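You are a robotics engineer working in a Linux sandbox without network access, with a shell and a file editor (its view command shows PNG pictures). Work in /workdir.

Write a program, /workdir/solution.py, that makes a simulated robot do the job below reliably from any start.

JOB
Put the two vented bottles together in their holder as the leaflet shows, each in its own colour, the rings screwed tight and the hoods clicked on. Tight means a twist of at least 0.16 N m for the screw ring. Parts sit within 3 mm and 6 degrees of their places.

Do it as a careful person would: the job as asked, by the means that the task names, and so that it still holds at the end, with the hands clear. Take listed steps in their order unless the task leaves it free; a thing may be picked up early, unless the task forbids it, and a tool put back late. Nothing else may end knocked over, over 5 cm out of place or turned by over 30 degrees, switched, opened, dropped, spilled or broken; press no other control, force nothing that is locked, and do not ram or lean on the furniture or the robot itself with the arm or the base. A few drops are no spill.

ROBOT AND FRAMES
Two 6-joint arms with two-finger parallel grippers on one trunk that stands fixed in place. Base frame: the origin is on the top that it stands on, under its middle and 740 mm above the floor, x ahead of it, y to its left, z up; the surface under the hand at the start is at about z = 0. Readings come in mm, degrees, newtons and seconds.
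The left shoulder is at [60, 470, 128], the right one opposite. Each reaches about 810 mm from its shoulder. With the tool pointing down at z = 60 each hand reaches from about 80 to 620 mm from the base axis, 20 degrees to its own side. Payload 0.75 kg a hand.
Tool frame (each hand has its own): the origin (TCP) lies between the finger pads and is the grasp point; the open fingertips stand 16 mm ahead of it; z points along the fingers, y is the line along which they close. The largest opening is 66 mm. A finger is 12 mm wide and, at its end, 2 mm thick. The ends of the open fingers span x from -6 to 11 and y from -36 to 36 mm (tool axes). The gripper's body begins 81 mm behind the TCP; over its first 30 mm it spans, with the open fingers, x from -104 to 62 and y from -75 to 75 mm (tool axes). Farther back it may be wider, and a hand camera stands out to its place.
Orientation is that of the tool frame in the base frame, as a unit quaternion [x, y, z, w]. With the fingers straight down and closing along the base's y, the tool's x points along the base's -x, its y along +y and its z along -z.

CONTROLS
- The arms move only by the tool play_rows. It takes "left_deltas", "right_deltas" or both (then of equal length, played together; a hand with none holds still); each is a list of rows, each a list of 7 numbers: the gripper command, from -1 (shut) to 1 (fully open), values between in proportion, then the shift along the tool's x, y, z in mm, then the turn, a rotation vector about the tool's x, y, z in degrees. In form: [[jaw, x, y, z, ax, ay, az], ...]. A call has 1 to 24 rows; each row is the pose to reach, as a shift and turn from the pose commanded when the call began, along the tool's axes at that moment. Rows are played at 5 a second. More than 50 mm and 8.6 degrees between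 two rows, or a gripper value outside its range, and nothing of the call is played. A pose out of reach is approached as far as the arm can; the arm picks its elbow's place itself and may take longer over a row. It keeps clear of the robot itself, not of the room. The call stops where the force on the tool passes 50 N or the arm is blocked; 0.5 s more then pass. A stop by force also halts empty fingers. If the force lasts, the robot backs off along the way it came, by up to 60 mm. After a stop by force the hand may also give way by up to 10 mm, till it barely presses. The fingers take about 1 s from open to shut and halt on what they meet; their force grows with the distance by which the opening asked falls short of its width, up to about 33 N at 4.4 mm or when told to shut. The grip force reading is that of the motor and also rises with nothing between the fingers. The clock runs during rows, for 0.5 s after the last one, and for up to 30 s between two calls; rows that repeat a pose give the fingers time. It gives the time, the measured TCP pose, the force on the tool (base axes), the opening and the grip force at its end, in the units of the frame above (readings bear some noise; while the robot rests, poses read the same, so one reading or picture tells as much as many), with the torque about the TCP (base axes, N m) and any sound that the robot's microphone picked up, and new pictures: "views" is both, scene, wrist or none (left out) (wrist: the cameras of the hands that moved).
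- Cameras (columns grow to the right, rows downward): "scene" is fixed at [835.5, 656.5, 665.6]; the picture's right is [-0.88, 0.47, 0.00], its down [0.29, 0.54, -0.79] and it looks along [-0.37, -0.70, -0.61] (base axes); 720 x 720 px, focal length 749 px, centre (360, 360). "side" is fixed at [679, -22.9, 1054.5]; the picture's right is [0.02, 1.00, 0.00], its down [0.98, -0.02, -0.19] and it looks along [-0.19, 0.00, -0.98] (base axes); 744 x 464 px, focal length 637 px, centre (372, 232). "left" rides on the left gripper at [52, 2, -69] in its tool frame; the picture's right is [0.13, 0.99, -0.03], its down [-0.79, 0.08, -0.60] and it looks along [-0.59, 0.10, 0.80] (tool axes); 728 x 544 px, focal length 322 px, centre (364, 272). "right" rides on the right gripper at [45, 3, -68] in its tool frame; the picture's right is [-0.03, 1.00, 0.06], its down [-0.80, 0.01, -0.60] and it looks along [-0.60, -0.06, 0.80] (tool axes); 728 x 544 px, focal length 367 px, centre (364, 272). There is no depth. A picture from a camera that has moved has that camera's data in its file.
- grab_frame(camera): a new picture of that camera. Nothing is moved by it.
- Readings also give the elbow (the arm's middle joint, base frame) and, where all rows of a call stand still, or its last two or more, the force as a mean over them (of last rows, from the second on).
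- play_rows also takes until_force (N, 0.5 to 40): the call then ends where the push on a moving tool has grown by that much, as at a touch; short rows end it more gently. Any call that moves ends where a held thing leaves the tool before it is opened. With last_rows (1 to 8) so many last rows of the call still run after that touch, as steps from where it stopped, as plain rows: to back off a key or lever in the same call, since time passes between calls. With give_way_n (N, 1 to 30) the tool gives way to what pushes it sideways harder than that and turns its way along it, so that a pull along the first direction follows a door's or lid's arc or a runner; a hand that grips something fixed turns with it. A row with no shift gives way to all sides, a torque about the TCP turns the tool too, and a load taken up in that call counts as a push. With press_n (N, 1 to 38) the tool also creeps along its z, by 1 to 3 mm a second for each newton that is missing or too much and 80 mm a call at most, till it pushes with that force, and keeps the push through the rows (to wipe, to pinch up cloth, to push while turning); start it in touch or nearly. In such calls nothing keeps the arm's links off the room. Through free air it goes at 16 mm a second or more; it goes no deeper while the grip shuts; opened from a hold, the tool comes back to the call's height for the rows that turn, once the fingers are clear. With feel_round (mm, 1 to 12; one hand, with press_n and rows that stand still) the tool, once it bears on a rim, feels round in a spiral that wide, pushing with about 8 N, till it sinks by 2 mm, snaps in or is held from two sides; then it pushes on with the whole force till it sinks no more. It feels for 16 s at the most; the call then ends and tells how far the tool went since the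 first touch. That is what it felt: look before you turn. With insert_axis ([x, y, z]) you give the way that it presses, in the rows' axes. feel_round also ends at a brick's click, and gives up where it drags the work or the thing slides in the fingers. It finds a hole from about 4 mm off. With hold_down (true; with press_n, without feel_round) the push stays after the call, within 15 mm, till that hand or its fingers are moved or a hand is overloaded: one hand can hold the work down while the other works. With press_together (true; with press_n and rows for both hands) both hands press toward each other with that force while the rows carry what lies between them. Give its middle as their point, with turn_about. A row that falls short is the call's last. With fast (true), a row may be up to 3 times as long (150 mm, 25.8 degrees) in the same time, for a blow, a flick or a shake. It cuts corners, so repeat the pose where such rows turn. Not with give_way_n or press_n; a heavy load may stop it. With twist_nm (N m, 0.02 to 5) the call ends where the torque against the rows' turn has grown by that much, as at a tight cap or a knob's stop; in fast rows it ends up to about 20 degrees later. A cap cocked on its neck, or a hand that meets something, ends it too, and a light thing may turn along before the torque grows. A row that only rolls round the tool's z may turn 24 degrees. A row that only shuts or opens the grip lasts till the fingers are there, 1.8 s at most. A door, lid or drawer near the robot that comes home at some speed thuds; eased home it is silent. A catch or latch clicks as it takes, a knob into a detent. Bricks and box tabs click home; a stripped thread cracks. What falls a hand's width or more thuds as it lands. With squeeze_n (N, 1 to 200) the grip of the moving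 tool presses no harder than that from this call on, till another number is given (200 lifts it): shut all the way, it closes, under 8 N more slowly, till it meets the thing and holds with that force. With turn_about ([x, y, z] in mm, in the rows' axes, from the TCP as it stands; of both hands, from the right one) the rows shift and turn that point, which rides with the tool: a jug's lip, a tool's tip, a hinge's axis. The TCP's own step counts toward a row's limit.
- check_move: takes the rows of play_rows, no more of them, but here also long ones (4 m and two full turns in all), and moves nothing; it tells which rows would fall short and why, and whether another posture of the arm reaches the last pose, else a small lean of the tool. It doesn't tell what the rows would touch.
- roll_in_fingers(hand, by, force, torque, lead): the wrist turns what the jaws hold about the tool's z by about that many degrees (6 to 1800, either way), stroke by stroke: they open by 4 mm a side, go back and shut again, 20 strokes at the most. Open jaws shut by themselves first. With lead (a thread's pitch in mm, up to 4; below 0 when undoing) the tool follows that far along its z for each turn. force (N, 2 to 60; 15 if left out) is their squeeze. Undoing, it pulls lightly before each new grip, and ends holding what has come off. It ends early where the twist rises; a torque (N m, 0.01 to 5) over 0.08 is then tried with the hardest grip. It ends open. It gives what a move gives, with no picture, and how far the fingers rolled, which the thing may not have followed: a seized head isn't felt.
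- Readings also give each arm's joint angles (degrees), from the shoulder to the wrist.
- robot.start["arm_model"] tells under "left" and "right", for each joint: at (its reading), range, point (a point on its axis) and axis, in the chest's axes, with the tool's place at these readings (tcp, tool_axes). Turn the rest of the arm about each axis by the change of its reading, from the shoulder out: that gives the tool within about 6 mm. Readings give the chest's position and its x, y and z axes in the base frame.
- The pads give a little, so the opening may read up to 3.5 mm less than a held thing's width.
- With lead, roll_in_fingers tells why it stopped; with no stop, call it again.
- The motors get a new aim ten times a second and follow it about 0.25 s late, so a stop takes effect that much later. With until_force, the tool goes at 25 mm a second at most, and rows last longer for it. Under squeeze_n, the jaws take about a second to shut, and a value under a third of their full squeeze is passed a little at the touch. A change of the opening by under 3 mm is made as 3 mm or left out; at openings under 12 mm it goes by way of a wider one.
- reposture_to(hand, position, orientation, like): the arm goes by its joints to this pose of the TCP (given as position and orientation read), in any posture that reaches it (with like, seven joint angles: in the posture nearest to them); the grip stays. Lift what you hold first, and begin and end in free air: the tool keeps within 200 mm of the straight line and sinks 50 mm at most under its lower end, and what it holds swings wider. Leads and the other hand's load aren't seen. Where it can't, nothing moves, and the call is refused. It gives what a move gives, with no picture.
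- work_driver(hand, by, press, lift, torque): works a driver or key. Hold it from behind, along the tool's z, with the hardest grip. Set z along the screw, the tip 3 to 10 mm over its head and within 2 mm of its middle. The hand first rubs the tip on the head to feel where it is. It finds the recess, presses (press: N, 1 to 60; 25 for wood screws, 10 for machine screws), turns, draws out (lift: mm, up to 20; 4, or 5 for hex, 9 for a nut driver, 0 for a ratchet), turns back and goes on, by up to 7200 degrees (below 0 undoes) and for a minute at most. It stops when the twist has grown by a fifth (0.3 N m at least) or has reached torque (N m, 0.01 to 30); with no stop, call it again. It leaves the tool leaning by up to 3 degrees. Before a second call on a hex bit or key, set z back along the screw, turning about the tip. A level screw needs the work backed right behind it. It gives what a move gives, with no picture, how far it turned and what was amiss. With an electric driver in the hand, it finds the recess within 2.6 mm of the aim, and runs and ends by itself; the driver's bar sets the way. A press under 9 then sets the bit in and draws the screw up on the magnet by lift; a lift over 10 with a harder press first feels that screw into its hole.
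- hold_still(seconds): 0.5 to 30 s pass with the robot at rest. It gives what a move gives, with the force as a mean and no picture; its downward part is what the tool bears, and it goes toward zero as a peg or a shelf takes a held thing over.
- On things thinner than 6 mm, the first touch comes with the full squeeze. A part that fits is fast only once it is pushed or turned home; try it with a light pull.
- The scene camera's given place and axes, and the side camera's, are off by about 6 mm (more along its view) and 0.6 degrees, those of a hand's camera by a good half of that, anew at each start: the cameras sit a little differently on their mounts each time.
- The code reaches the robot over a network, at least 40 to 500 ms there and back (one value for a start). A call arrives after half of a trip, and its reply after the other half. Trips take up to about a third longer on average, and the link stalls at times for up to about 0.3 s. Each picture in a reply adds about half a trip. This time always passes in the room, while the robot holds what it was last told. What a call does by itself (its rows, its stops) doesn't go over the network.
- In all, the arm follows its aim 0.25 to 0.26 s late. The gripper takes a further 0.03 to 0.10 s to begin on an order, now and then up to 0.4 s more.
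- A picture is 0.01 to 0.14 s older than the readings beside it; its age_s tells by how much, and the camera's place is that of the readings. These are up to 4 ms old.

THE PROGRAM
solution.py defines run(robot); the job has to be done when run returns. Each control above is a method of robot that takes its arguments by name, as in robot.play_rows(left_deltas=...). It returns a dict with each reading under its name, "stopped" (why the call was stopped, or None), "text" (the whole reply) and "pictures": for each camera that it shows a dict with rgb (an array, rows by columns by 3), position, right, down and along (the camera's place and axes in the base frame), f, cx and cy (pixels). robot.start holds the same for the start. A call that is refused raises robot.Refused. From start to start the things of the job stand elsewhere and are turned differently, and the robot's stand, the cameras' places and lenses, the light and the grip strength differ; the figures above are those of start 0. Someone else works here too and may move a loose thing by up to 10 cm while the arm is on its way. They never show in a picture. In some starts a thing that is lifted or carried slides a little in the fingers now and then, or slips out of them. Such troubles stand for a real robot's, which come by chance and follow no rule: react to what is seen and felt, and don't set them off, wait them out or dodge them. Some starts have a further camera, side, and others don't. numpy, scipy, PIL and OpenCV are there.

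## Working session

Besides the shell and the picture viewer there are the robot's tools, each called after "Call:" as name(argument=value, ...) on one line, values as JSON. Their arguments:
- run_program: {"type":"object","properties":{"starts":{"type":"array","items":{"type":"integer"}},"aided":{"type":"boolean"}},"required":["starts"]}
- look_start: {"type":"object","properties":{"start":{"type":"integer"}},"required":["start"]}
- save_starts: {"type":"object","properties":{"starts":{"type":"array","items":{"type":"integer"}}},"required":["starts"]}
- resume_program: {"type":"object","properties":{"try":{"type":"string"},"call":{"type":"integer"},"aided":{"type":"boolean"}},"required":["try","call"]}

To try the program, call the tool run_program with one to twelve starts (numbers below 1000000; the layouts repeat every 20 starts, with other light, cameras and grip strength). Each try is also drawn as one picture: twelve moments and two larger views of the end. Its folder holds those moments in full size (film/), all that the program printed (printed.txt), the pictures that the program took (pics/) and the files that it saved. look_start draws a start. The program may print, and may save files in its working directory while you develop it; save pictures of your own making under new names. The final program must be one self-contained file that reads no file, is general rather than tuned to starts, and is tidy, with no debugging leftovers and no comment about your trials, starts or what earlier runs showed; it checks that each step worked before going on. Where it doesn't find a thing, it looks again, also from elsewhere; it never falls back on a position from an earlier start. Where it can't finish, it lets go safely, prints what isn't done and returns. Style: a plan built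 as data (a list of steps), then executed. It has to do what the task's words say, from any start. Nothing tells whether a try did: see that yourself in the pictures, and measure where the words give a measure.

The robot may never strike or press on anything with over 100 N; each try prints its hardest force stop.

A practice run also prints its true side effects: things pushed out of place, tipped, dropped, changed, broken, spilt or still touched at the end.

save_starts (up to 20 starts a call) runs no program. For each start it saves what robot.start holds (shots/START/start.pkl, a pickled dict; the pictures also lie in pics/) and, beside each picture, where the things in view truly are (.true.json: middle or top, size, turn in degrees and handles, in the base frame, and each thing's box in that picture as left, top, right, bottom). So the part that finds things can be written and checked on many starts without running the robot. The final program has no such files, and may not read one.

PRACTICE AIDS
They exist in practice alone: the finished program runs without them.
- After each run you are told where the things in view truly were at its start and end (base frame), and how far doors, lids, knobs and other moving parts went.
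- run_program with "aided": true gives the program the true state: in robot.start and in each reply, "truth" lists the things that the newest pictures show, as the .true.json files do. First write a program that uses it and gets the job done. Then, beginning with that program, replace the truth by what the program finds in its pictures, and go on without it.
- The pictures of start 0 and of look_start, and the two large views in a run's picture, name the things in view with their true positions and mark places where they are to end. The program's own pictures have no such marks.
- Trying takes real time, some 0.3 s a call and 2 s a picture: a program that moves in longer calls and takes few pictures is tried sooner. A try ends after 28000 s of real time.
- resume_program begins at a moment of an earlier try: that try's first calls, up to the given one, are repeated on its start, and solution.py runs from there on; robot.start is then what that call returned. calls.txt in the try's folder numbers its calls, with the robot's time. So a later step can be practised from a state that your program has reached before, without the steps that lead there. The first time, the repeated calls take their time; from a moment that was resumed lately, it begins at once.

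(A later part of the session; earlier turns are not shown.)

```bash
cd /workdir; ls; wc -l src/*; cat build.sh
```

```text
__pycache__
build.sh
dev
old
pics
runs
shots
solution.py
src
start0
tr.py
v
  124 src/00_head.py
   59 src/10_kin.py
  108 src/20_shapes.py
  144 src/30_belief.py
  239 src/40_arm.py
  255 src/50_view.py
  381 src/60_world.py
  128 src/70_planner.py
  504 src/80_job.py
   65 src/90_plan.py
 2007 total
#!/bin/bash
cd /workdir
if [ -z "$1" ]; then cat src/*.py > solution.py; else cat src/*.py dev/common.py dev/harness.py dev/$1.py > solution.py; fi
if [ -n "$2" ]; then echo "RESUME=('$2',$3)" >> solution.py; fi
python3 -m py_compile solution.py
```

```bash
cd /workdir; cat src/60_world.py
```

```text
# ---------------------------------------------------------------- finding and following things

COLOURS = ("teal", "orange")
BEFORE_ARM = np.array([480, 310, 0])  # the middle of where the left arm works; the right one mirrors it
HELD = (1.5, 0.5, 1.5, 0.7, 1, 0.7)  # the spread of a part's pose between the pads
WIDE, NARROW = (20, 14, 9, 6, 4, 3), (5, 4, 3, 3)  # how many pixels off each round of a fit looks for edges


class World:
    """The arms and the things, as far as the pictures have told about them."""

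    SCALE_SPREAD = (0.04,)

    def __init__(self, robot):
        self.belief = Belief()
        self.left, self.right = self.arms = [Arm(robot, side, self.belief) for side in ("left", "right")]
        self.table, self.scale_block = Table(self.belief), self.belief.add(self.SCALE_SPREAD)
        self.holder, self.leaflet = Thing(self, HOLDER, "pale"), Thing(self, LEAFLET, "pale")
        self.trays = [Thing(self, TRAY, "pale") for _ in COLOURS]
        self.parts = [Thing(self, shape, tint or colour) for colour in COLOURS for shape, tint
                      in ((BOTTLE, None), (VENT, "blue"), (TEAT, "latex"), (RING, None), (HOOD, None))]
        self.things = [*self.trays, self.holder, self.leaflet, *self.parts]
        self.random = np.random.default_rng(0)

    @property
    def scale(self):
        return 0.98 + self.belief.value[self.scale_block[0]]

    @property
    def in_sight(self):
        return [thing for thing in self.things if thing.known and not thing.covered]

    def other(self, arm):
        return self.right if arm.side == "left" else self.left

    def arm_near(self, point):
        return self.left if point[1] > 0 else self.right

    def floor(self, points):
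        """The height above the table of what lies under points: a tray, its rim or the holder's plate."""
        heights = np.zeros(len(points))
        for thing in (*self.trays, self.holder):
            if thing.parent:
                local = apply(inv(thing.pose), points)[:, :2] / self.scale
                radius = norm(np.maximum(abs(local) - thing.shape.pieces[0].stretch, 0), axis=1)
                heights += (np.where(radius < 3, PLATE, 0) if thing is self.holder
                            else np.select([radius < 10, radius < 15], [TRAY_FLOOR, TRAY_RIM]))
        return heights * self.scale

    def astride(self, part):
        """The direction into the tray across whose rim a part stands; zero if it doesn't."""
        foot = part.points(part.pose)[:len(CIRCLE)]
        inside, outside = (foot[np.isclose(self.floor(foot), height * self.scale)] for height in (TRAY_FLOOR, 0))
        if min(len(inside), len(outside)) < 4 or tilt(part.pose) > 15:
            return np.zeros(3)
        return unit((inside.mean(0) - outside.mean(0)) * (1, 1, 0))

    def lay(self, thing, at):
        """Notes that a thing rests on the table near a pose: upright, if it is on level ground."""
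        middle = shift(thing.shape.middle * thing.scale)
        level = levelled(at @ middle) @ inv(middle)
        floor = self.floor(thing.points(level)[:len(CIRCLE)]) * thing.shape.round
        level[2, 3] = self.table.height + floor[0]
        if not thing.shape.round:
            thing.attach(self.table, level, (30, 30, 0.1, 0.03, 0.03, 10))
        elif tilt(at) < 12 and np.ptp(floor) < 0.5 and abs(level[2, 3] - at[2, 3]) < 7:
            thing.attach(self.table, level, (30, 30, 0.25, 0.3, 0.3, 0.3))
        else:
            thing.attach(self.table, at, (30, 30, 5, 8, 8, 8))

    def lose(self, thing, at):
        """Notes that a thing has to be looked for, first of all near a pose."""
        self.lay(thing, at)
        thing.seen = False

    def fit(self, views, things, reaches, fingers=False):
        """Moves the unknowns until the outlines of things lie on the edges in the views.

        A hand's view of its own load counts only where that load is fitted by itself.
        Where a bottle's band faces away, its clear body tells whether it is there.
        """
        for reach in reaches:
            rows, evidence = [np.zeros((0, len(self.belief.value) + 1))], dict.fromkeys(things, Evidence())
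            for view in views:
                view.aim()
                poses = {thing: thing.pose for thing in self.in_sight}
                silhouettes = [s for thing, at in poses.items() for s in view.silhouettes(thing, at)]
                free, camera = view.free(), view.arm.camera_twists()
                if fingers:
                    rows.append(self.equations(view, view.fingertips(), view.arm.twists() - camera, reach)[0])
                for thing in things:
                    outlines = view.outlines(thing, poses[thing], silhouettes)
                    telling = thing.tint if outlines.get(thing.tint, (None, 0))[1] >= 8 else "clear"
                    for outline, count in outlines.values():
                        outline = outline.only(view.shows(view.project(outline.points)[0], free))
                        if len(outline.points) < 8:
                            continue
                        origin = poses[thing][:3, 3] if thing.shape.scales else None
                        equations, support = self.equations(view, outline, thing.twists() - camera, reach, origin)
                        if thing is not view.arm.held or len(things) == 1:
                            rows.append(equations)
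                        if norm(outline.points - view.camera[:3, 3], axis=1).mean() < SIGHT:
                            shown = len(outline.points) / count
                            evidence[thing] += (Evidence(shown, shown * support) if outline.tint == telling
                                                else Evidence(clear=shown * support))
            rows = np.concatenate(rows)
            information = rows[:, :-1].T @ rows[:, :-1]
            self.belief.improve(information, rows[:, :-1].T @ rows[:, -1])
        for view in views:
            view.aim()
        return information, evidence

    def equations(self, view, outline, twists, reach, origin=None):
        """Weighted rows (slopes, then miss) for an outline, and the share of it that has an edge."""
        wrenches = view.wrenches(outline)
        doubt = np.sqrt(((wrenches @ (twists @ self.belief.covariance @ twists.T)) * wrenches).sum(1).max())
        reach = int(min(reach, 4 + 3 * doubt))
        miss, quality = view.measure(outline, reach)
        noise = np.hypot(max(0.7, reach / 4), 0.4 * norm(wrenches[:, :3], axis=1))
        support = np.mean(quality * ramp(abs(miss) / noise, 2.2, 1.2))
        weight = quality / (1 + (miss / noise / 1.5) ** 2) ** 2 * ramp(support, 0.1, 0.4)
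        weight *= {"clear": 0.15, "pale": 0.5}.get(outline.tint, 1.0)
        slopes = wrenches @ twists
        if origin is not None:
            slopes[:, self.scale_block[0]] = (wrenches[:, :3] * (outline.points - origin)).sum(1) / self.scale
        return np.c_[slopes, miss] * (np.sqrt(weight) / noise)[:, None], support

    def sight_in(self, views):
        """Tries out places of one hand's camera until the fingers are where its views show them."""
        shifts, merit = grid(*[np.arange(-12, 13)] * 3), 0
        for view in views:
            view.aim()
            outline = view.fingertips()
            pixels, _ = view.project(outline.points - (shifts @ view.arm.pose[:3, :3].T)[:, None])
            inside, outside = (view.tinted(pixels + off * outline.normals, "dark") for off in (-4, 4))
            merit += (inside - outside).sum(1)
        self.belief.value[views[0].arm.block[12:15]] += shifts[np.argmax(merit)]
        self.belief.accept(self.fit(views, [], NARROW, fingers=True)[0])

    def register(self, views):
        """Tries out values of the unknowns until the known things are roughly where the views show them."""
        self.belief.value, lines = self.belief.mean.copy(), []
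        for view in views:
            view.aim()
            silhouettes = [s for thing in self.in_sight for s in view.silhouettes(thing, thing.pose)]
            free, camera = view.free(), view.arm.camera_twists()
            lines += [(view, free, outline.only(slice(None, None, 3)), thing.twists() - camera)
                      for thing in self.in_sight for outline, _ in view.outlines(thing, thing.pose, silhouettes).values()
                      if outline.tint == thing.tint and len(outline.points) > 8]
        best = np.zeros(len(self.belief.value))
        for spread in (1.3, 0.7, 0.35, 0.15) if lines else ():
            trials = self.random.multivariate_normal(best, self.belief.covariance * spread ** 2, 1500, check_valid="ignore")
            merit = 0
            for view, free, outline, twists in lines:
                moves = trials @ twists.T
                found, shown = view.match(outline, apply(pose(rot(np.degrees(moves[:, 3:])), moves[:, :3]), outline.points), 6, free)
                merit += (found - 0.2 * shown) * len(outline.points)
            best = trials[np.argsort(-merit)[:3]].mean(0)
        self.belief.value += best

    def guess_white(self, views):
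        """Takes one camera's white to be a little warmer than the coolest greys before its arm, where a tray is."""
        arm, greys = views[0].arm, [np.ones((2, 3))]
        points = grid(np.arange(-100, 80, 6), np.arange(-120, 120, 6), [0]) + BEFORE_ARM * (1, arm.sign, 1)
        for view in views:
            pixels, _ = view.project(points)
            colours = sample(view.raw, pixels)[view.shows(pixels, view.free())]
            top = colours.max(1)
            greys.append(colours[(colours.min(1) > 0.65 * top) & (top > 50) & (top < 250)])
        greys = unit(np.concatenate(greys))
        coolest = greys[np.argsort(greys[:, 0] - greys[:, 2])[:len(greys) // 2]]
        arm.white[:] = np.median(coolest, 0) * (1.06, 1, 0.94) * 3 ** 0.5
        for view in views:
            view.develop()

    def balance(self, views):
        """Learns each camera's white from the holder and the leaflet."""
        whites = {arm.side: [[arm.white]] for arm in self.arms}
        for view in views:
            white = [s for thing in (self.holder, self.leaflet) if thing.seen for s in view.silhouettes(thing, thing.pose)]
            usable = ~view.free(white) & view.free() & (view.tints["pale"] > 128) & (view.raw.max(2) < 250)
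            whites[view.arm.side].append(view.raw[usable] + 1.0)
        for arm in self.arms:
            arm.white[:] = np.median(unit(np.concatenate(whites[arm.side])), 0) * 3 ** 0.5
        for view in views:
            view.develop()

    def match(self, sights, thing, at, offsets, slack, doubt):
        """How well a thing's outline fits some (view, free pixels) at each offset from a pose."""
        tally = np.zeros((2, len(offsets)))
        for view, free in sights:
            outline, count = view.outlines(thing, at, view.silhouettes(thing, at)).get(thing.tint, (None, 0))
            if count > 8:
                outline = outline.only(slice(None, None, max(1, count // 40)))
                tally += view.match(outline, outline.points + offsets[:, None], slack, free)
        return tally[0] / (tally[1] + doubt)

    def resting(self, views, thing, rests):
        """For each patch of the table and each attitude, how well a thing fits there at best, and where."""
        shape = thing.shape
        slack, step = (2, 3.0) if shape.round else (6, 8.0)
        offsets = grid(*[np.arange(-10, 10) * step] * 2, [0])
        cells = grid(np.arange(90, 800, 20 * step), np.arange(-800, 801, 20 * step), [self.table.height])
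        cells[:, 2] += self.floor(cells).clip(0, TRAY_FLOOR) * shape.round
        sights = [(view, view.free([s for other in self.in_sight for s in view.silhouettes(other, other.pose)
                                    if not s.backdrop or other is self.leaflet or not shape.round])) for view in views]
        worth = [view.busy(cells + shape.middle, shape.extent + 14 * step, thing.tint, slack, free)
                 for view, free in sights]
        for (cell, *worthy), attitude in itertools.product(zip(cells, *worth), shape.attitudes(rests, thing.scale)):
            if any(worthy):
                at = shift(cell) @ attitude
                merit = self.match(itertools.compress(sights, worthy), thing, at, offsets, slack, len(views) ** 0.5 / 4)
                yield merit.max(), shift(offsets[merit.argmax()]) @ at

    def leaning(self, views, thing):
        """For each lean, how well a part fits at best near where it last was, and where."""
        offsets = grid(np.arange(-18, 19, 3), np.arange(-18, 19, 3), np.arange(-6, 19, 3))
        sights, middle = [(view, view.free()) for view in views], shift(thing.shape.middle * thing.scale)
        for lean in grid([0], [0], [0], *[np.arange(-42, 43, 14)] * 2, [0]):
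            at = nudged(thing.pose @ middle, lean) @ inv(middle)
            merit = self.match(sights, thing, at, offsets, 2, len(views) ** 0.5 / 4)
            yield merit.max(), shift(offsets[merit.argmax()]) @ at

    def candidates(self, views, thing, toppled):
        """A few distinct poses at which a thing's outline fits the views best."""
        found, kept = list(self.resting(views, thing, thing.shape.rests if toppled else (0,))), []
        if toppled and thing.parent and thing.shape.round:
            found += self.leaning(views, thing)
        for merit, at in sorted(found, key=lambda entry: -entry[0]):
            if merit < 0.15 or len(kept) == 4:
                break
            if all(norm(thing.points(at) - thing.points(rival), axis=1).mean() > 15 for rival in kept):
                kept.append(at)
        return kept + [thing.pose] if thing.parent else kept

    def trial(self, views, thing, at):
        """Fits a thing near a pose. Tells how well, and where from the first camera, but notes nothing."""
        share = 0.8 if thing is self.holder and not self.leaflet.seen else 0.55  # their corners look alike
        saved, state, shape = copy.deepcopy(vars(self.belief)), dict(vars(thing)), thing.shape
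        lean = 0.1 if not shape.round else 3 if tilt(at) < 1 else 8
        thing.attach(self.table, at, (15, 15, 3 if shape.round else 0.1, lean, lean, 10))
        evidence = self.fit(views, [thing], NARROW if shape.round else WIDE[1:])[1][thing]
        filling = np.concatenate([[1], *(view.filling(thing) for view in views)]).mean()
        merit = evidence.support * ramp(evidence.shown / len(views) ** 0.5, 0.2, share) * ramp(filling, 0.2, 0.7)
        if shape is BOTTLE:  # its band alone looks the same either way up
            merit *= 0.7 + 0.3 * ramp(evidence.clear / (evidence.shown + 0.01), 0.1, 0.4)
        seen_as = inv(views[0].arm.camera) @ thing.pose
        vars(self.belief).update(saved)
        vars(thing).update(state)
        for view in views:
            view.aim()
        return merit, seen_as

    def search(self, views, things, least, toppled=False):
        """Looks for those of these things that are lost; also for toppled ones, if asked."""
        finds, kinds = [], {(thing.tint, thing.shape.name): thing for thing in things if not thing.seen}
        for kind, thing in sorted(kinds.items()):
            finds += [(*self.trial(views, thing, at), kind) for at in self.candidates(views, thing, toppled)]
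        for merit, seen_as, kind in sorted(finds, key=lambda entry: -entry[0]):
            at = views[0].camera @ seen_as
            lost = [thing for thing in things
                    if not thing.seen and (thing.tint, thing.shape.name) == kind and self.possible(thing, at)]
            if merit > least and lost:
                self.lay(lost[0], at)
                self.belief.accept(self.fit(views, lost[:1], NARROW if lost[0].shape.round else WIDE)[0])

    def possible(self, thing, at):
        """Whether a pose is not taken by something else; a tray also has to stand before its arm."""
        middle = apply(at, thing.shape.middle * thing.scale)
        if thing in self.trays and norm(middle - BEFORE_ARM * (1, self.arms[self.trays.index(thing)].sign, 1)) > 210:
            return False
        return all(norm((other.middle - middle)[:2]) > (25 if thing.shape.round else 120) for other in self.in_sight
                   if other.shape.round == thing.shape.round and (other.parent is self.table or other.shape is thing.shape))

    def follow_load(self, arm, views):
        """Notes how a held part has slid or tipped between the pads, which squash it a little.

        The other hand's view is trusted only as to the tipping.
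        """
        part, tool, merit = arm.held, arm.pose, 0
        slides = grid(np.arange(-12, 13), [0], np.arange(-12, 13)) @ tool[:3, :3].T
        turns = grid(np.arange(-32, 33, 4), np.arange(-16, 17, 4)) @ [Y, np.cross(Y, part.local[:3, 2])]
        turned = pose(rot(turns), PINCH) @ shift(-PINCH) @ part.local
        squashed = np.diag([1, 0.92 if part.shape is TEAT else 0.97, 1, 1]) @ turned
        for view, free in ((view, view.free()) for view in views):
            fits = np.array([self.match([(view, free)], part, at, slides, 4, 0.1) for at in tool @ squashed])
            merit = merit + (fits if view.arm.held else fits.max(1, keepdims=True))
        doubt = np.add.outer(0.07 * np.sqrt(norm(turns, axis=1)), 0.035 * np.sqrt(norm(slides, axis=1)))
        turn, slide = np.unravel_index(np.argmax(merit - doubt * len(views) ** 0.5), doubt.shape)
        if doubt[turn, slide]:
            part.attach(arm, shift(slides[slide]) @ tool @ turned[turn], HELD)

    def look(self, *arms):
        """Takes a picture with each arm, and brings the model up to date. Returns the views."""
        views = [View(arm, self.other(arm)) for arm in arms]
        for arm in arms:
            if arm.held:
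                self.follow_load(arm, views)
        self.update(views, WIDE)
        return views

    def update(self, views, reaches, fingers=False):
        """Fits the known things to views. Loose ones that should show there but do not are lost."""
        information, evidence = self.fit(views, self.in_sight, reaches, fingers)
        if reaches is WIDE and sum(evidence.values(), Evidence()).support < 0.5:
            self.register(views)
            information, evidence = self.fit(views, self.in_sight, reaches)
        self.belief.accept(information)
        for thing in self.things:
            thing.evidence = evidence.get(thing, Evidence())
            if thing.evidence.lacking and thing.parent is self.table:
                thing.seen = False

    def calibrate(self, views):
        """Learns the arms' errors afresh from the first views. Tells whether all large things were found in them."""
        for thing in self.things:
            thing.parent, thing.seen = None, False
        self.belief.value[:] = 0
        self.doubt(views)
        for arm in self.arms:
            own = [view for view in views if view.arm.side == arm.side]
            self.sight_in(own)
            self.guess_white(own)
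        waiting = list(views)
        for least, view in itertools.product((0.72, 0.58), views):
            if view in waiting:
                self.register([view])
                information, evidence = self.fit([view], self.in_sight, WIDE)
                evidence = sum(evidence.values(), Evidence())
                if evidence.shown > 0.5 and evidence.support > 0.55:
                    self.belief.accept(information)
                    waiting.remove(view)
                else:
                    self.belief.value = self.belief.mean.copy()
            view.aim()
            self.search([view], [self.trays[view.arm.side == "right"]], least)
            self.search([view], [self.holder], 0.88)
        self.adjust(views)
        for thing in self.in_sight:
            thing.seen = thing.evidence.support > 0.55
        self.search(views, [self.holder], 0.7)
        self.balance(views)
        self.search(views, [*self.trays, self.leaflet], 0.4)
        self.balance(views)
        return all(thing.seen for thing in (*self.trays, self.holder, self.leaflet))

    def doubt(self, views):
        """Drops all that is known, but keeps it as a first guess."""
        for view in views:
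            self.belief.forget(view.arm.wobble, Arm.WOBBLE)
        for arm in self.arms:
            self.belief.forget(arm.block, Arm.SPREAD)
        self.belief.forget(self.table.block, Table.SPREAD)
        self.belief.forget(self.scale_block, self.SCALE_SPREAD)
        for thing in self.in_sight:
            self.lay(thing, thing.pose)

    def adjust(self, views):
        """Fits everything anew to all these views together."""
        self.doubt(views)
        self.update(views, (8, *NARROW), fingers=True)

    def discover(self, views):
        """Finds the parts in the first views."""
        self.search(views, self.parts, 0.62)
        self.search(views, self.parts, 0.55, toppled=True)
        self.adjust(views)

    def read_leaflet(self, views):
        """The colours of the left and the right bottle in the leaflet's picture from above, if it shows."""
        panel = grid(np.arange(108, 208), np.arange(-150, -50), [0])
        points = apply(self.leaflet.pose @ LEAFLET_FACE, panel)
        votes = np.zeros((len(COLOURS), len(panel)))
        for view in views:
            pixels, depth = view.project(points)
            shown = view.shows(pixels, view.free()) & (depth > 50)
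            votes += [(view.tinted(pixels, colour) > 0.6) * shown for colour in COLOURS]
        if votes.sum(1).min() > 50:
            return [COLOURS[i] for i in np.argsort(-votes @ points[:, 1] / votes.sum(1))]
```

```bash
cd /workdir; cat src/80_job.py
```

```text
# ---------------------------------------------------------------- the job

ROUND = spin(Z, np.arange(0, 360, 15))


@dataclass
class Grip:
    """How a thing is held: the height of the pads on it, its width there, and the fingers' settings."""

    height: float
    width: float
    opening: float
    squeeze: float
    most_lean: float = 180
    lift: float = 20

    def tools(self, scale):
        """The tool poses in the thing's frame, one for each lean from its axis. From the side they reach deeper."""
        leans = np.arange(-self.most_lean, self.most_lean + 1, 10)
        pinches = Z * self.height * scale - 3 * np.outer(np.sin(np.radians(leans)) ** 3, X)
        return shift(pinches) @ spin(Y, leans) @ DOWN @ shift(-PINCH)


@dataclass
class Seat:
    """Where a part goes, and how it gets there."""

    height: float  # of its foot over the bottle's
    entry: float  # how far above its place it has to be lined up
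    clear: float  # how far above its place it can move sideways
    lip: float = 0  # the height on it of the edge that has to fit
    drop: float = -7  # how far above its place the hand aims at the lowest
    slack: float = 3  # how far above its place it may seem to sit


GRIPS = {BOTTLE: Grip(64, 53, OPEN, 20), VENT: Grip(83, 23, 33, 15, 80, lift=58), TEAT: Grip(12, 29, 58, 8, 80),
         RING: Grip(10.5, 52, OPEN, 25), HOOD: Grip(11.5, 49, OPEN, 15)}
WALL, WELL = Grip(22, 4, 22, 25, 30), Grip(23, 60, OPEN, 25, 70)  # for sliding the holder
STEM = Grip(48, 7.4, 30, 15)  # for turning a vent over
PRESS = Grip(48, 14, 14, 0, 20)  # the fingertips just over a hood
SEATS = {BOTTLE: Seat(0, 31, 44), VENT: Seat(27.5, 12, 84, 66.5), TEAT: Seat(101.5, 18, 30),
         RING: Seat(96.5, 14, 57), HOOD: Seat(107, 11, 47, drop=3, slack=7)}
THREAD = 5.5  # how far the ring goes down as it is screwed on
TIGHT = 0.16  # N m
REACH = 540  # how far from its shoulder an arm works at ease with the fingers straight down


class Stack:
    """One well of the holder, with the parts that go there."""

    def __init__(self, world, sign, colour):
        self.world, self.sign = world, sign
        self.twists, self.clicked = [], False
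        self.parts = {shape: max((part for part in world.parts if part.shape is shape),
                                 key=lambda part: (part.tint == colour, sign * part.middle[1]))
                      for shape in SEATS}

    @property
    def well(self):
        return np.array([self.sign * WELL_OFFSET, 0, WELL_FLOOR]) * self.world.scale

    @property
    def arm(self):
        return self.world.arm_near(apply(self.world.holder.pose, self.well))

    @property
    def seated(self):
        return [part for shape, part in self.parts.items() if self.has(shape)]

    @property
    def tight(self):
        """Whether the twist on the ring was read once well above what is asked, or often just above it."""
        return ramp(np.array(self.twists), TIGHT, 1.25 * TIGHT).sum() >= 1

    def base(self, shape):
        return self.world.holder if shape is BOTTLE else self.parts[BOTTLE]

    def seat(self, shape):
        height = SEATS[shape].height - THREAD * (shape is RING and bool(self.twists))
        return self.base(shape).pose @ shift(self.well if shape is BOTTLE else Z * height * self.world.scale)

    def has(self, shape):
        return self.parts[shape].seen and self.parts[shape].parent is self.base(shape)

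    def fits(self, part):
        """Whether a part is in its place, give or take what the cameras can't tell; if held, whether it will drop in."""
        seat, miss = SEATS[part.shape], inv(self.seat(part.shape)) @ part.pose
        lip = Z * seat.lip * part.scale
        x, y, z = apply(miss, lip) - lip
        return np.hypot(x, y) < 4 and -4 < z < seat.slack and tilt(miss) < (14 if part.parent in self.world.arms else 7)


class Job:
    """The things that the robot can do to the bottles."""

    def __init__(self, robot):
        self.world = World(robot)
        self.planner = Planner(self.world)
        self.stacks, self.reach = {}, REACH
        self.home = self.dropped = self.rearranged = None
        self.fumbled = self.inspected = False

    # ------------------------------------------------------------ looking

    def survey(self):
        """Looks round, finds all things and reads from the leaflet which colour goes where."""
        world, views = self.world, []
        for arm in world.arms:
            arm.jump(lookout(arm, 0))
        for arm, index in itertools.product(world.arms, range(len(LOOKOUTS))):
            arm.follow(arm.route(arm.angles, lookout(arm, index)))
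            views.append(View(arm, world.other(arm)))
        for first in (0, len(LOOKOUTS), 2, len(LOOKOUTS) + 2):
            if world.calibrate(views[first:] + views[:first]):
                break
        for arm, tray in zip(world.arms, world.trays):
            views += self.planner.circle(arm, tray.pose[:3, 3]) if tray.seen else []
        world.discover(views)
        for thing in world.things:
            self.find(thing)
        colours = world.read_leaflet(views)
        if not colours:
            raise Trouble("the leaflet can't be read")
        self.stacks = {arm.side: Stack(world, arm.sign, colour) for arm, colour in zip(world.arms, colours)}
        self.home = world.holder.pose

    def find(self, thing):
        """Looks for a lost thing: round where it was, and then all over the table."""
        world = self.world
        places = list(grid((330, 560), (-480, -240, 0, 240, 480), [0]))
        if thing.parent:
            last = thing.middle * (1, 1, 0)
            places = [last, *sorted(places, key=lambda place: norm(place - last))]
        for place in places:
            if thing.seen:
                return
            views = self.planner.circle(world.arm_near(place), place)
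            for least, toppled in ((0.7, False), (0.55, True)) if views else ():
                world.search(views, [thing], least, toppled)
        if not thing.seen:
            raise Trouble(f"the {thing} is not to be found")

    def watch(self, thing, *arms):
        """Looks again, and makes sure that a thing is still about where it was."""
        world, before = self.world, thing.middle
        thing.shake()
        world.search(world.look(*arms), [thing if thing.parent is world.table else world.holder], 0.7)
        if not thing.known or norm(thing.middle - before) > 6:
            raise Trouble(f"the {thing} has moved")

    def inspect(self):
        """Checks what shows of the finished bottles, with the hands away from them."""
        self.find(self.world.holder)
        for stack in self.stacks.values():
            for shape in (BOTTLE, HOOD):
                self.withdraw()
                self.confirm(stack.parts[shape], stack)
        self.withdraw()
        self.inspected = True

    def confirm(self, part, stack):
        """Makes sure that a part sits in its place: from all sides, if the first looks leave doubt."""
        world = self.world
        self.find(world.holder)
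        lean = 0.7 if part.shape is BOTTLE else 3
        part.attach(stack.base(part.shape), stack.seat(part.shape), (2, 2, 2, lean, lean, 0.1))
        for _ in range(2):
            part.shake()
            world.look(*world.arms)
        if part.known and part.evidence.support > 0.45 and stack.fits(part):
            return
        self.find(world.holder)
        views = self.planner.circle(stack.arm, part.middle)
        part.attach(part.parent, stack.seat(part.shape), (4, 4, 4, 6, 6, 0.1))
        world.update(views, WIDE)
        part = stack.parts[BOTTLE] if stack.parts[BOTTLE].evidence.lacking else part
        if part.evidence.support < 0.4 or not stack.fits(part):
            world.lose(part, stack.seat(part.shape))
            world.search(views, [part], 0.55, toppled=True)
            raise Trouble(f"the {part} does not sit in its place")

    # ------------------------------------------------------------ taking and leaving

    def choose(self, part, grip, places, lift, ignore=()):
        """The arm and the tool pose with which a part is best taken to get to one of some places."""
        tools, ignore = grip.tools(part.scale)[:, None], [*self.world.arms, part, *ignore]
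        grasps = part.pose @ ROUND @ tools
        costs = np.array([self.planner.handling(arm, grasps, grip, grip.lift, ignore)
                          + self.planner.handling(arm, places @ tools, grip, lift, ignore).min(1, keepdims=True)
                          for arm in self.world.arms]) + 200 * abs(grasps[..., :3, 0] @ self.world.astride(part))
        side, *grasp = np.unravel_index(costs.argmin(), costs.shape)
        return (self.world.arms[side], grasps[tuple(grasp)]) if np.isfinite(costs.min()) else None

    def close_in(self, thing, grip, arm, tool):
        """Brings the fingers round a thing, guided by the camera."""
        local = inv(thing.pose) @ tool
        self.planner.park(self.world.other(arm))
        arm.open()
        self.planner.travel(arm, self.planner.aloft(arm, tool @ shift(-Z * STANDOFF)))
        self.watch(thing, *([arm] if thing.parent is self.world.table else self.world.arms))
        near = thing.pose @ shift(Z * 3) @ local @ shift(-Z * 24)
        if self.planner.clearances(arm, arm.nearest(near[None]), OPEN, [thing, self.world.leaflet]).min() < 8:
            arm.open(grip.opening)
        arm.move(near)
        self.watch(thing, arm)
        arm.open(grip.opening)
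        arm.move(thing.pose @ local, pace=10)
        arm.settle(thing.pose @ local, PINCH)

    def grasp(self, thing, grip, arm, tool):
        self.close_in(thing, grip, arm, tool)
        if abs(arm.shut(grip.squeeze) - grip.width * thing.scale) > 5:
            raise Trouble(f"the fingers missed the {thing}")

    def pick(self, part, grip, arm, tool):
        """Takes a part up. The pads centre it and square it up between them."""
        self.grasp(part, grip, arm, tool)
        held, inward = shift(Z * grip.height * part.scale), self.world.astride(part)
        (x, _, z), position = (inv(arm.pose) @ part.pose @ held)[:3, 2:].T
        local = shift(position * (1, 0, 1)) @ spin(Y, np.degrees(np.arctan2(x, z))) @ inv(held)
        part.attach(arm, arm.pose @ local, HELD)
        arm.held, self.dropped = part, None
        if inward.any():
            self.pry(arm, inward)
        arm.move(shift(Z * grip.lift) @ arm.pose, pace=10)

    def pry(self, arm, inward):
        """Levers the held part off a tray's rim, but leaves it there if it is stuck fast."""
        part, at, axis = arm.held, arm.held.pose, np.cross(Z, inward)
        edge = shift(at[:3, 3] + inward * part.shape.radius * part.scale)
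        arm.move(edge @ spin(axis, 10) @ inv(edge) @ arm.pose, free=False)
        if axis @ arm.reading("ft_torque") < -0.5:
            self.world.lay(part, at)
            self.let_go(arm, OPEN)
            raise Stuck(f"the {part} is stuck fast on the tray's rim")

    def let_go(self, arm, opening):
        arm.held, back = None, arm.pose @ shift(-Z * STANDOFF)
        arm.relax()
        arm.open(opening)
        arm.move(arm.tool_at(self.planner.aloft(arm, back)), pace=12)

    def strip_off(self, arm):
        """Opens the fingers and takes them down past what they pressed on, which may cling to one of them."""
        lower = shift(-Z * 7) @ arm.pose
        arm.relax()
        arm.open()
        arm.move(lower, pace=4)
        arm.settle(lower, PINCH)

    def spots(self, part, between=False):
        """Poses in which to leave a part, for each tilt from the best on.

        They are on the roomiest spot of each tray, or else before the holder, where both arms reach.
        """
        world = self.world
        others = cKDTree(np.concatenate([thing.points(thing.pose)[:, :2] for thing in world.in_sight if thing is not part]))
        floor = grid(np.arange(-80, 81, 10), np.arange(-45, 46, 10), [TRAY_FLOOR]) * part.scale
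        middle = grid([world.holder.middle[0] + 105], (-20, 0, 20), [world.table.height])
        areas = [middle] if between else [apply(tray.pose, floor) for tray in world.trays]
        spots = [points[others.query(points[:, :2])[0].argmax()] for points in areas]
        return [np.concatenate([shift(spot) @ ROUND @ part.shape.resting(rest, part.scale) @ spin(Z, turn)
                                for spot in spots for turn in (0, 180)])
                for rest in ((76, 45, 20) if part.shape is VENT else (0, 35, 90))]

    def set_down(self, arm, grip, between=False):
        """Leaves the held part on a free spot."""
        part = arm.held
        for spots in self.spots(part, between):
            costs = self.planner.handling(arm, spots @ inv(part.local), grip, 20, [part])
            if np.isfinite(costs.min()):
                break
        tool = spots[cheapest(costs, f"set the {part} down")] @ inv(part.local)
        self.planner.travel(arm, arm.nearest(shift(Z * 20) @ tool))
        arm.move(tool, pace=5, free=False)
        self.world.lose(part, part.pose)
        self.let_go(arm, grip.opening)

    def rearrange(self, part):
        """Takes a part anyhow, and sets it down so that it is easier to take: first on a tray, then between the arms."""
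        grip = STEM if part.shape is VENT and tilt(part.pose) > 20 else GRIPS[part.shape]
        between = abs(part.middle[1]) > 90 and (tilt(part.pose) < 20 or part is self.rearranged)
        self.rearranged = None if between else part
        for spots in self.spots(part, between):
            if choice := self.choose(part, grip, spots, 20):
                self.pick(part, grip, *choice)
                return self.set_down(part.parent, grip, between)
        self.world.lose(part, part.pose)
        raise Trouble(f"no posture to take the {part}")

    # ------------------------------------------------------------ putting together

    def fit(self, side, shape):
        """Puts a part in its place, and checks that it sits there. After two failures it is taken up anew."""
        world, stack = self.world, self.stacks[side]
        part, grip, self.inspected = stack.parts[shape], GRIPS[shape], False
        if self.fumbled:
            self.withdraw()
        self.fumbled = part.parent in world.arms
        self.find(world.holder)
        if not part.seen and norm((part.middle - stack.seat(shape)[:3, 3])[:2]) < 45:
            world.lose(part, stack.seat(shape))
        self.find(part)
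        if part.parent is world.table and (part is self.dropped or not stack.fits(part)):
            choice = self.choose(part, grip, stack.seat(shape) @ ROUND, SEATS[shape].clear, stack.seated)
            if not choice:
                return self.rearrange(part)
            self.pick(part, grip, *choice)
            stack.twists = [] if shape is RING else stack.twists
        if (arm := part.parent) in world.arms:
            self.put(arm, stack)
            world.lay(part, part.pose)
            self.let_go(arm, grip.opening)
        if shape in (TEAT, RING):
            stack.parts[VENT if shape is TEAT else TEAT].covered = True
        self.confirm(part, stack)

    def put(self, arm, stack):
        """Carries the held part over its seat, lines it up by the cameras and lowers it in; anew, if it stays high."""
        world, part = self.world, arm.held
        seat, lip = SEATS[part.shape], Z * SEATS[part.shape].lip * part.scale
        world.look(arm)
        tools = stack.seat(part.shape) @ ROUND @ inv(part.local)
        costs = self.planner.handling(arm, tools, GRIPS[part.shape], seat.clear, [part, *stack.seated])
        turn = ROUND[cheapest(costs, f"seat the {part}")]

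        def over(height):
            return stack.seat(part.shape) @ shift(Z * height * part.scale) @ turn @ inv(part.local)

        def standing():
            return (inv(stack.seat(part.shape)) @ part.pose)[2, 3]

        def look():
            for thing in stack.seated[-1:]:
                thing.shake()
            self.watch(world.holder, *world.arms)

        self.planner.travel(arm, arm.nearest(over(seat.clear)))
        for stops, highest in (((seat.clear, seat.entry), 4.4), ((seat.entry,), 4.8), ((seat.entry,), seat.slack)):
            for height in stops:
                arm.move(over(height), pace=12, free=len(stops) > 1)
                look()
                arm.settle(over(height), apply(part.local, lip))
            for height in np.maximum((seat.entry - 15, -3, -7), seat.drop):
                if standing() > 1:
                    arm.inch(over(height), apply(part.local, lip), free=False)
            look()
            if stack.fits(part) and standing() < highest:
                return
        raise Trouble(f"the {part} does not go in")

    def tighten(self, side):
        """Screws a ring down till the twist shows that it is tight.

        Pressed into its well, the bottle turns along only at a twist that grows with the pressure.
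        """
        world, stack = self.world, self.stacks[side]
        arm, ring, grip = stack.arm, stack.parts[RING], GRIPS[RING]

        def around(roll):
            centre = apply(ring.pose, Z * (grip.height * ring.scale + PINCH[2] - 1))
            return pointing(centre, bearing(centre - arm.chain.shoulder), 0, roll + arm.offsets[5])

        def twist():
            return np.mean([arm.roll(13) for _ in range(3)])

        self.find(world.holder)
        self.close_in(ring, grip, arm, around(-160))
        drag = np.mean([twist(), twist()])
        for stroke in range(5):
            arm.roll(-160 - arm.angles[5])
            self.watch(ring, arm)
            arm.settle(around(-160), PINCH)
            at = arm.pose
            arm.shut(200)
            arm.push(at, 20)
            arm.roll(170 if stroke > 1 else 300)
            for force in (20, 31, 41, 44) if stroke > 1 else ():
                arm.push(at, force)
                stack.twists.append(twist() - drag)
                if stack.twists[-1] > 1.5 * TIGHT:
                    break
            sunk = np.clip(at[2, 3] - arm.pose[2, 3], 0, THREAD / 2)
            ring.attach(ring.parent, shift(-Z * sunk) @ ring.pose, (0.5, 0.5, 1.5, 1, 1, 0.1))
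            self.strip_off(arm)
            ring.shake(3)
            world.look(arm)
            arm.settle(around(arm.angles[5]), PINCH)
            if stack.tight:
                break
        self.let_go(arm, OPEN)
        self.confirm(ring, stack)

    def click(self, side):
        """Presses a hood down with the fingertips, harder and harder, until it is heard to snap on."""
        world, stack = self.world, self.stacks[side]
        arm, hood = stack.arm, stack.parts[HOOD]

        def snapped():
            return any("snap" in hand.heard for hand in world.arms)

        if not snapped():
            self.find(world.holder)
            tools = hood.pose @ ROUND @ PRESS.tools(hood.scale)[:, None]
            costs = self.planner.awkwardness(arm, approach(tools, PRESS), [*world.arms, *stack.seated])
            self.close_in(hood, PRESS, arm, tools[cheapest(costs, f"press the {hood}")])
            at = arm.pose
            arm.move(shift(-Z * 5) @ at, pace=3, free=False)
            for force in (10, 18, 26, 34, 42):
                if not snapped():
                    arm.push(at, force)
            self.let_go(arm, PRESS.opening + 6)
            arm.open()
        stack.clicked = snapped()
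        world.left.heard = world.right.heard = ""
        if not stack.clicked:
            self.confirm(hood, stack)

    # ------------------------------------------------------------ moving the holder

    def stretch(self, at):
        """How far an arm has to reach for the rings with the holder at a pose; more, if the leaflet is in its way."""

        def reach(arm, ring):
            way = ring - arm.chain.shoulder
            room = self.planner.elbow_room(arm, pointing(ring, bearing(way)))
            return np.maximum(norm(way[..., :2], axis=-1), REACH + 26 - 3 * room)

        rings = [apply(at, stack.well + Z * 115) for stack in self.stacks.values()]
        return np.min([[reach(arm, ring) for ring in rings] for arm in self.world.arms], 0).max(0)

    def within_reach(self):
        return self.stretch(self.world.holder.pose) < self.reach or all(stack.tight for stack in self.stacks.values())

    def at_home(self):
        off = gap(self.home, self.world.holder.pose)
        return norm(off[:2]) < 40 and abs(off[5]) < 22

    def berth(self):
        """The best place to work on the holder that it can be slid to."""
        world, now = self.world, self.world.holder.pose
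        x, y, yaw = grid(np.arange(330, 470, 6), np.arange(-120, 121, 8), np.arange(74, 107, 4)).T
        ways = np.c_[x - now[0, 3], y - now[1, 3], np.zeros((len(x), 3)), yaw - bearing(now[:3, 0])]
        plate = grid(np.linspace(-105, 105, 13), np.linspace(-48, 48, 6), [2]) * world.scale
        loose = [thing for thing in world.in_sight if thing.parent is world.table and thing is not world.holder]
        room = np.array([[thing.distance(points).min(-1) for thing in loose]
                         for share in np.linspace(0, 1, 7) for points in [apply(nudged(now, ways * share), plate)]])
        stretch = np.concatenate([self.stretch(some) for some in np.array_split(nudged(now, ways), 20)])
        cost = (stretch + 0.2 * abs(y).clip(30) + 0.15 * norm(ways * (1, 1, 0, 0, 0, 4), axis=1)
                + ((14 - room[-1]).clip(0) + np.where(room.min(0) > np.minimum(room[0] - 1, 6), 0, np.inf)).sum(0))
        return nudged(now, ways[cheapest(cost, "slide the holder")])

    def slide(self, homeward):
        """Slides the holder by the wall of an empty well, or else by a full well from the side."""
        world, holder = self.world, self.world.holder
        self.withdraw()
        self.find(holder)
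        goal = self.home if homeward else self.berth()
        empty = [stack for stack in self.stacks.values() if not stack.has(BOTTLE)]
        grip, radii = (WALL, (-WELL_WALL, WELL_WALL)) if empty else (WELL, (0,))
        holds = [shift(stack.well * X) @ ROUND @ shift(Y * radius * world.scale)
                 for stack in empty or self.stacks.values() for radius in radii]
        grasps = (np.array(holds)[:, :, None] @ grip.tools(world.scale)).reshape(-1, 4, 4)
        costs = [0.5 * norm(apply(grasps, PINCH)[:, :2], axis=1) + self.planner.sliding(arm, grasps, grip, goal)
                 for arm in world.arms]
        side, grasp = cheapest(costs, "slide the holder")
        arm, self.inspected = world.arms[side], False
        self.grasp(holder, grip, arm, holder.pose @ grasps[grasp])
        local = inv(holder.pose) @ arm.pose
        arm.move(shift(Z) @ goal @ local, pace=8, free=False)
        world.lay(holder, arm.pose @ inv(local))
        self.reach = self.reach if homeward else max(self.reach, self.stretch(goal)) + 6
        self.let_go(arm, grip.opening)
        self.withdraw()
        holder.seen = False
        world.search(world.look(*world.arms), [holder], 0.75)
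        self.find(holder)

    # ------------------------------------------------------------ getting clear

    def recover(self):
        """Brings both hands into free air after some trouble, and notes what they have lost."""
        for arm in self.world.arms:
            part = arm.held
            if part and arm.lost_hold():
                self.world.lose(part, part.pose)
                arm.held, self.dropped = None, part
            arm.relax()
            if not arm.held:
                arm.open(min(arm.reading("width") + 18, OPEN))
            if arm.pose[2, 3] < 190:
                arm.move(arm.tool_at(self.planner.aloft(arm, shift(Z * (200 - arm.pose[2, 3])) @ arm.pose)), free=False)
            if not arm.aim_known:
                arm.jump(arm.angles)

    def withdraw(self):
        """Leaves whatever is still held on a tray, and takes both hands out of the way."""
        for arm in self.world.arms:
            if arm.held:
                self.set_down(arm, GRIPS[arm.held.shape])
            self.planner.park(arm)
            arm.open()
```

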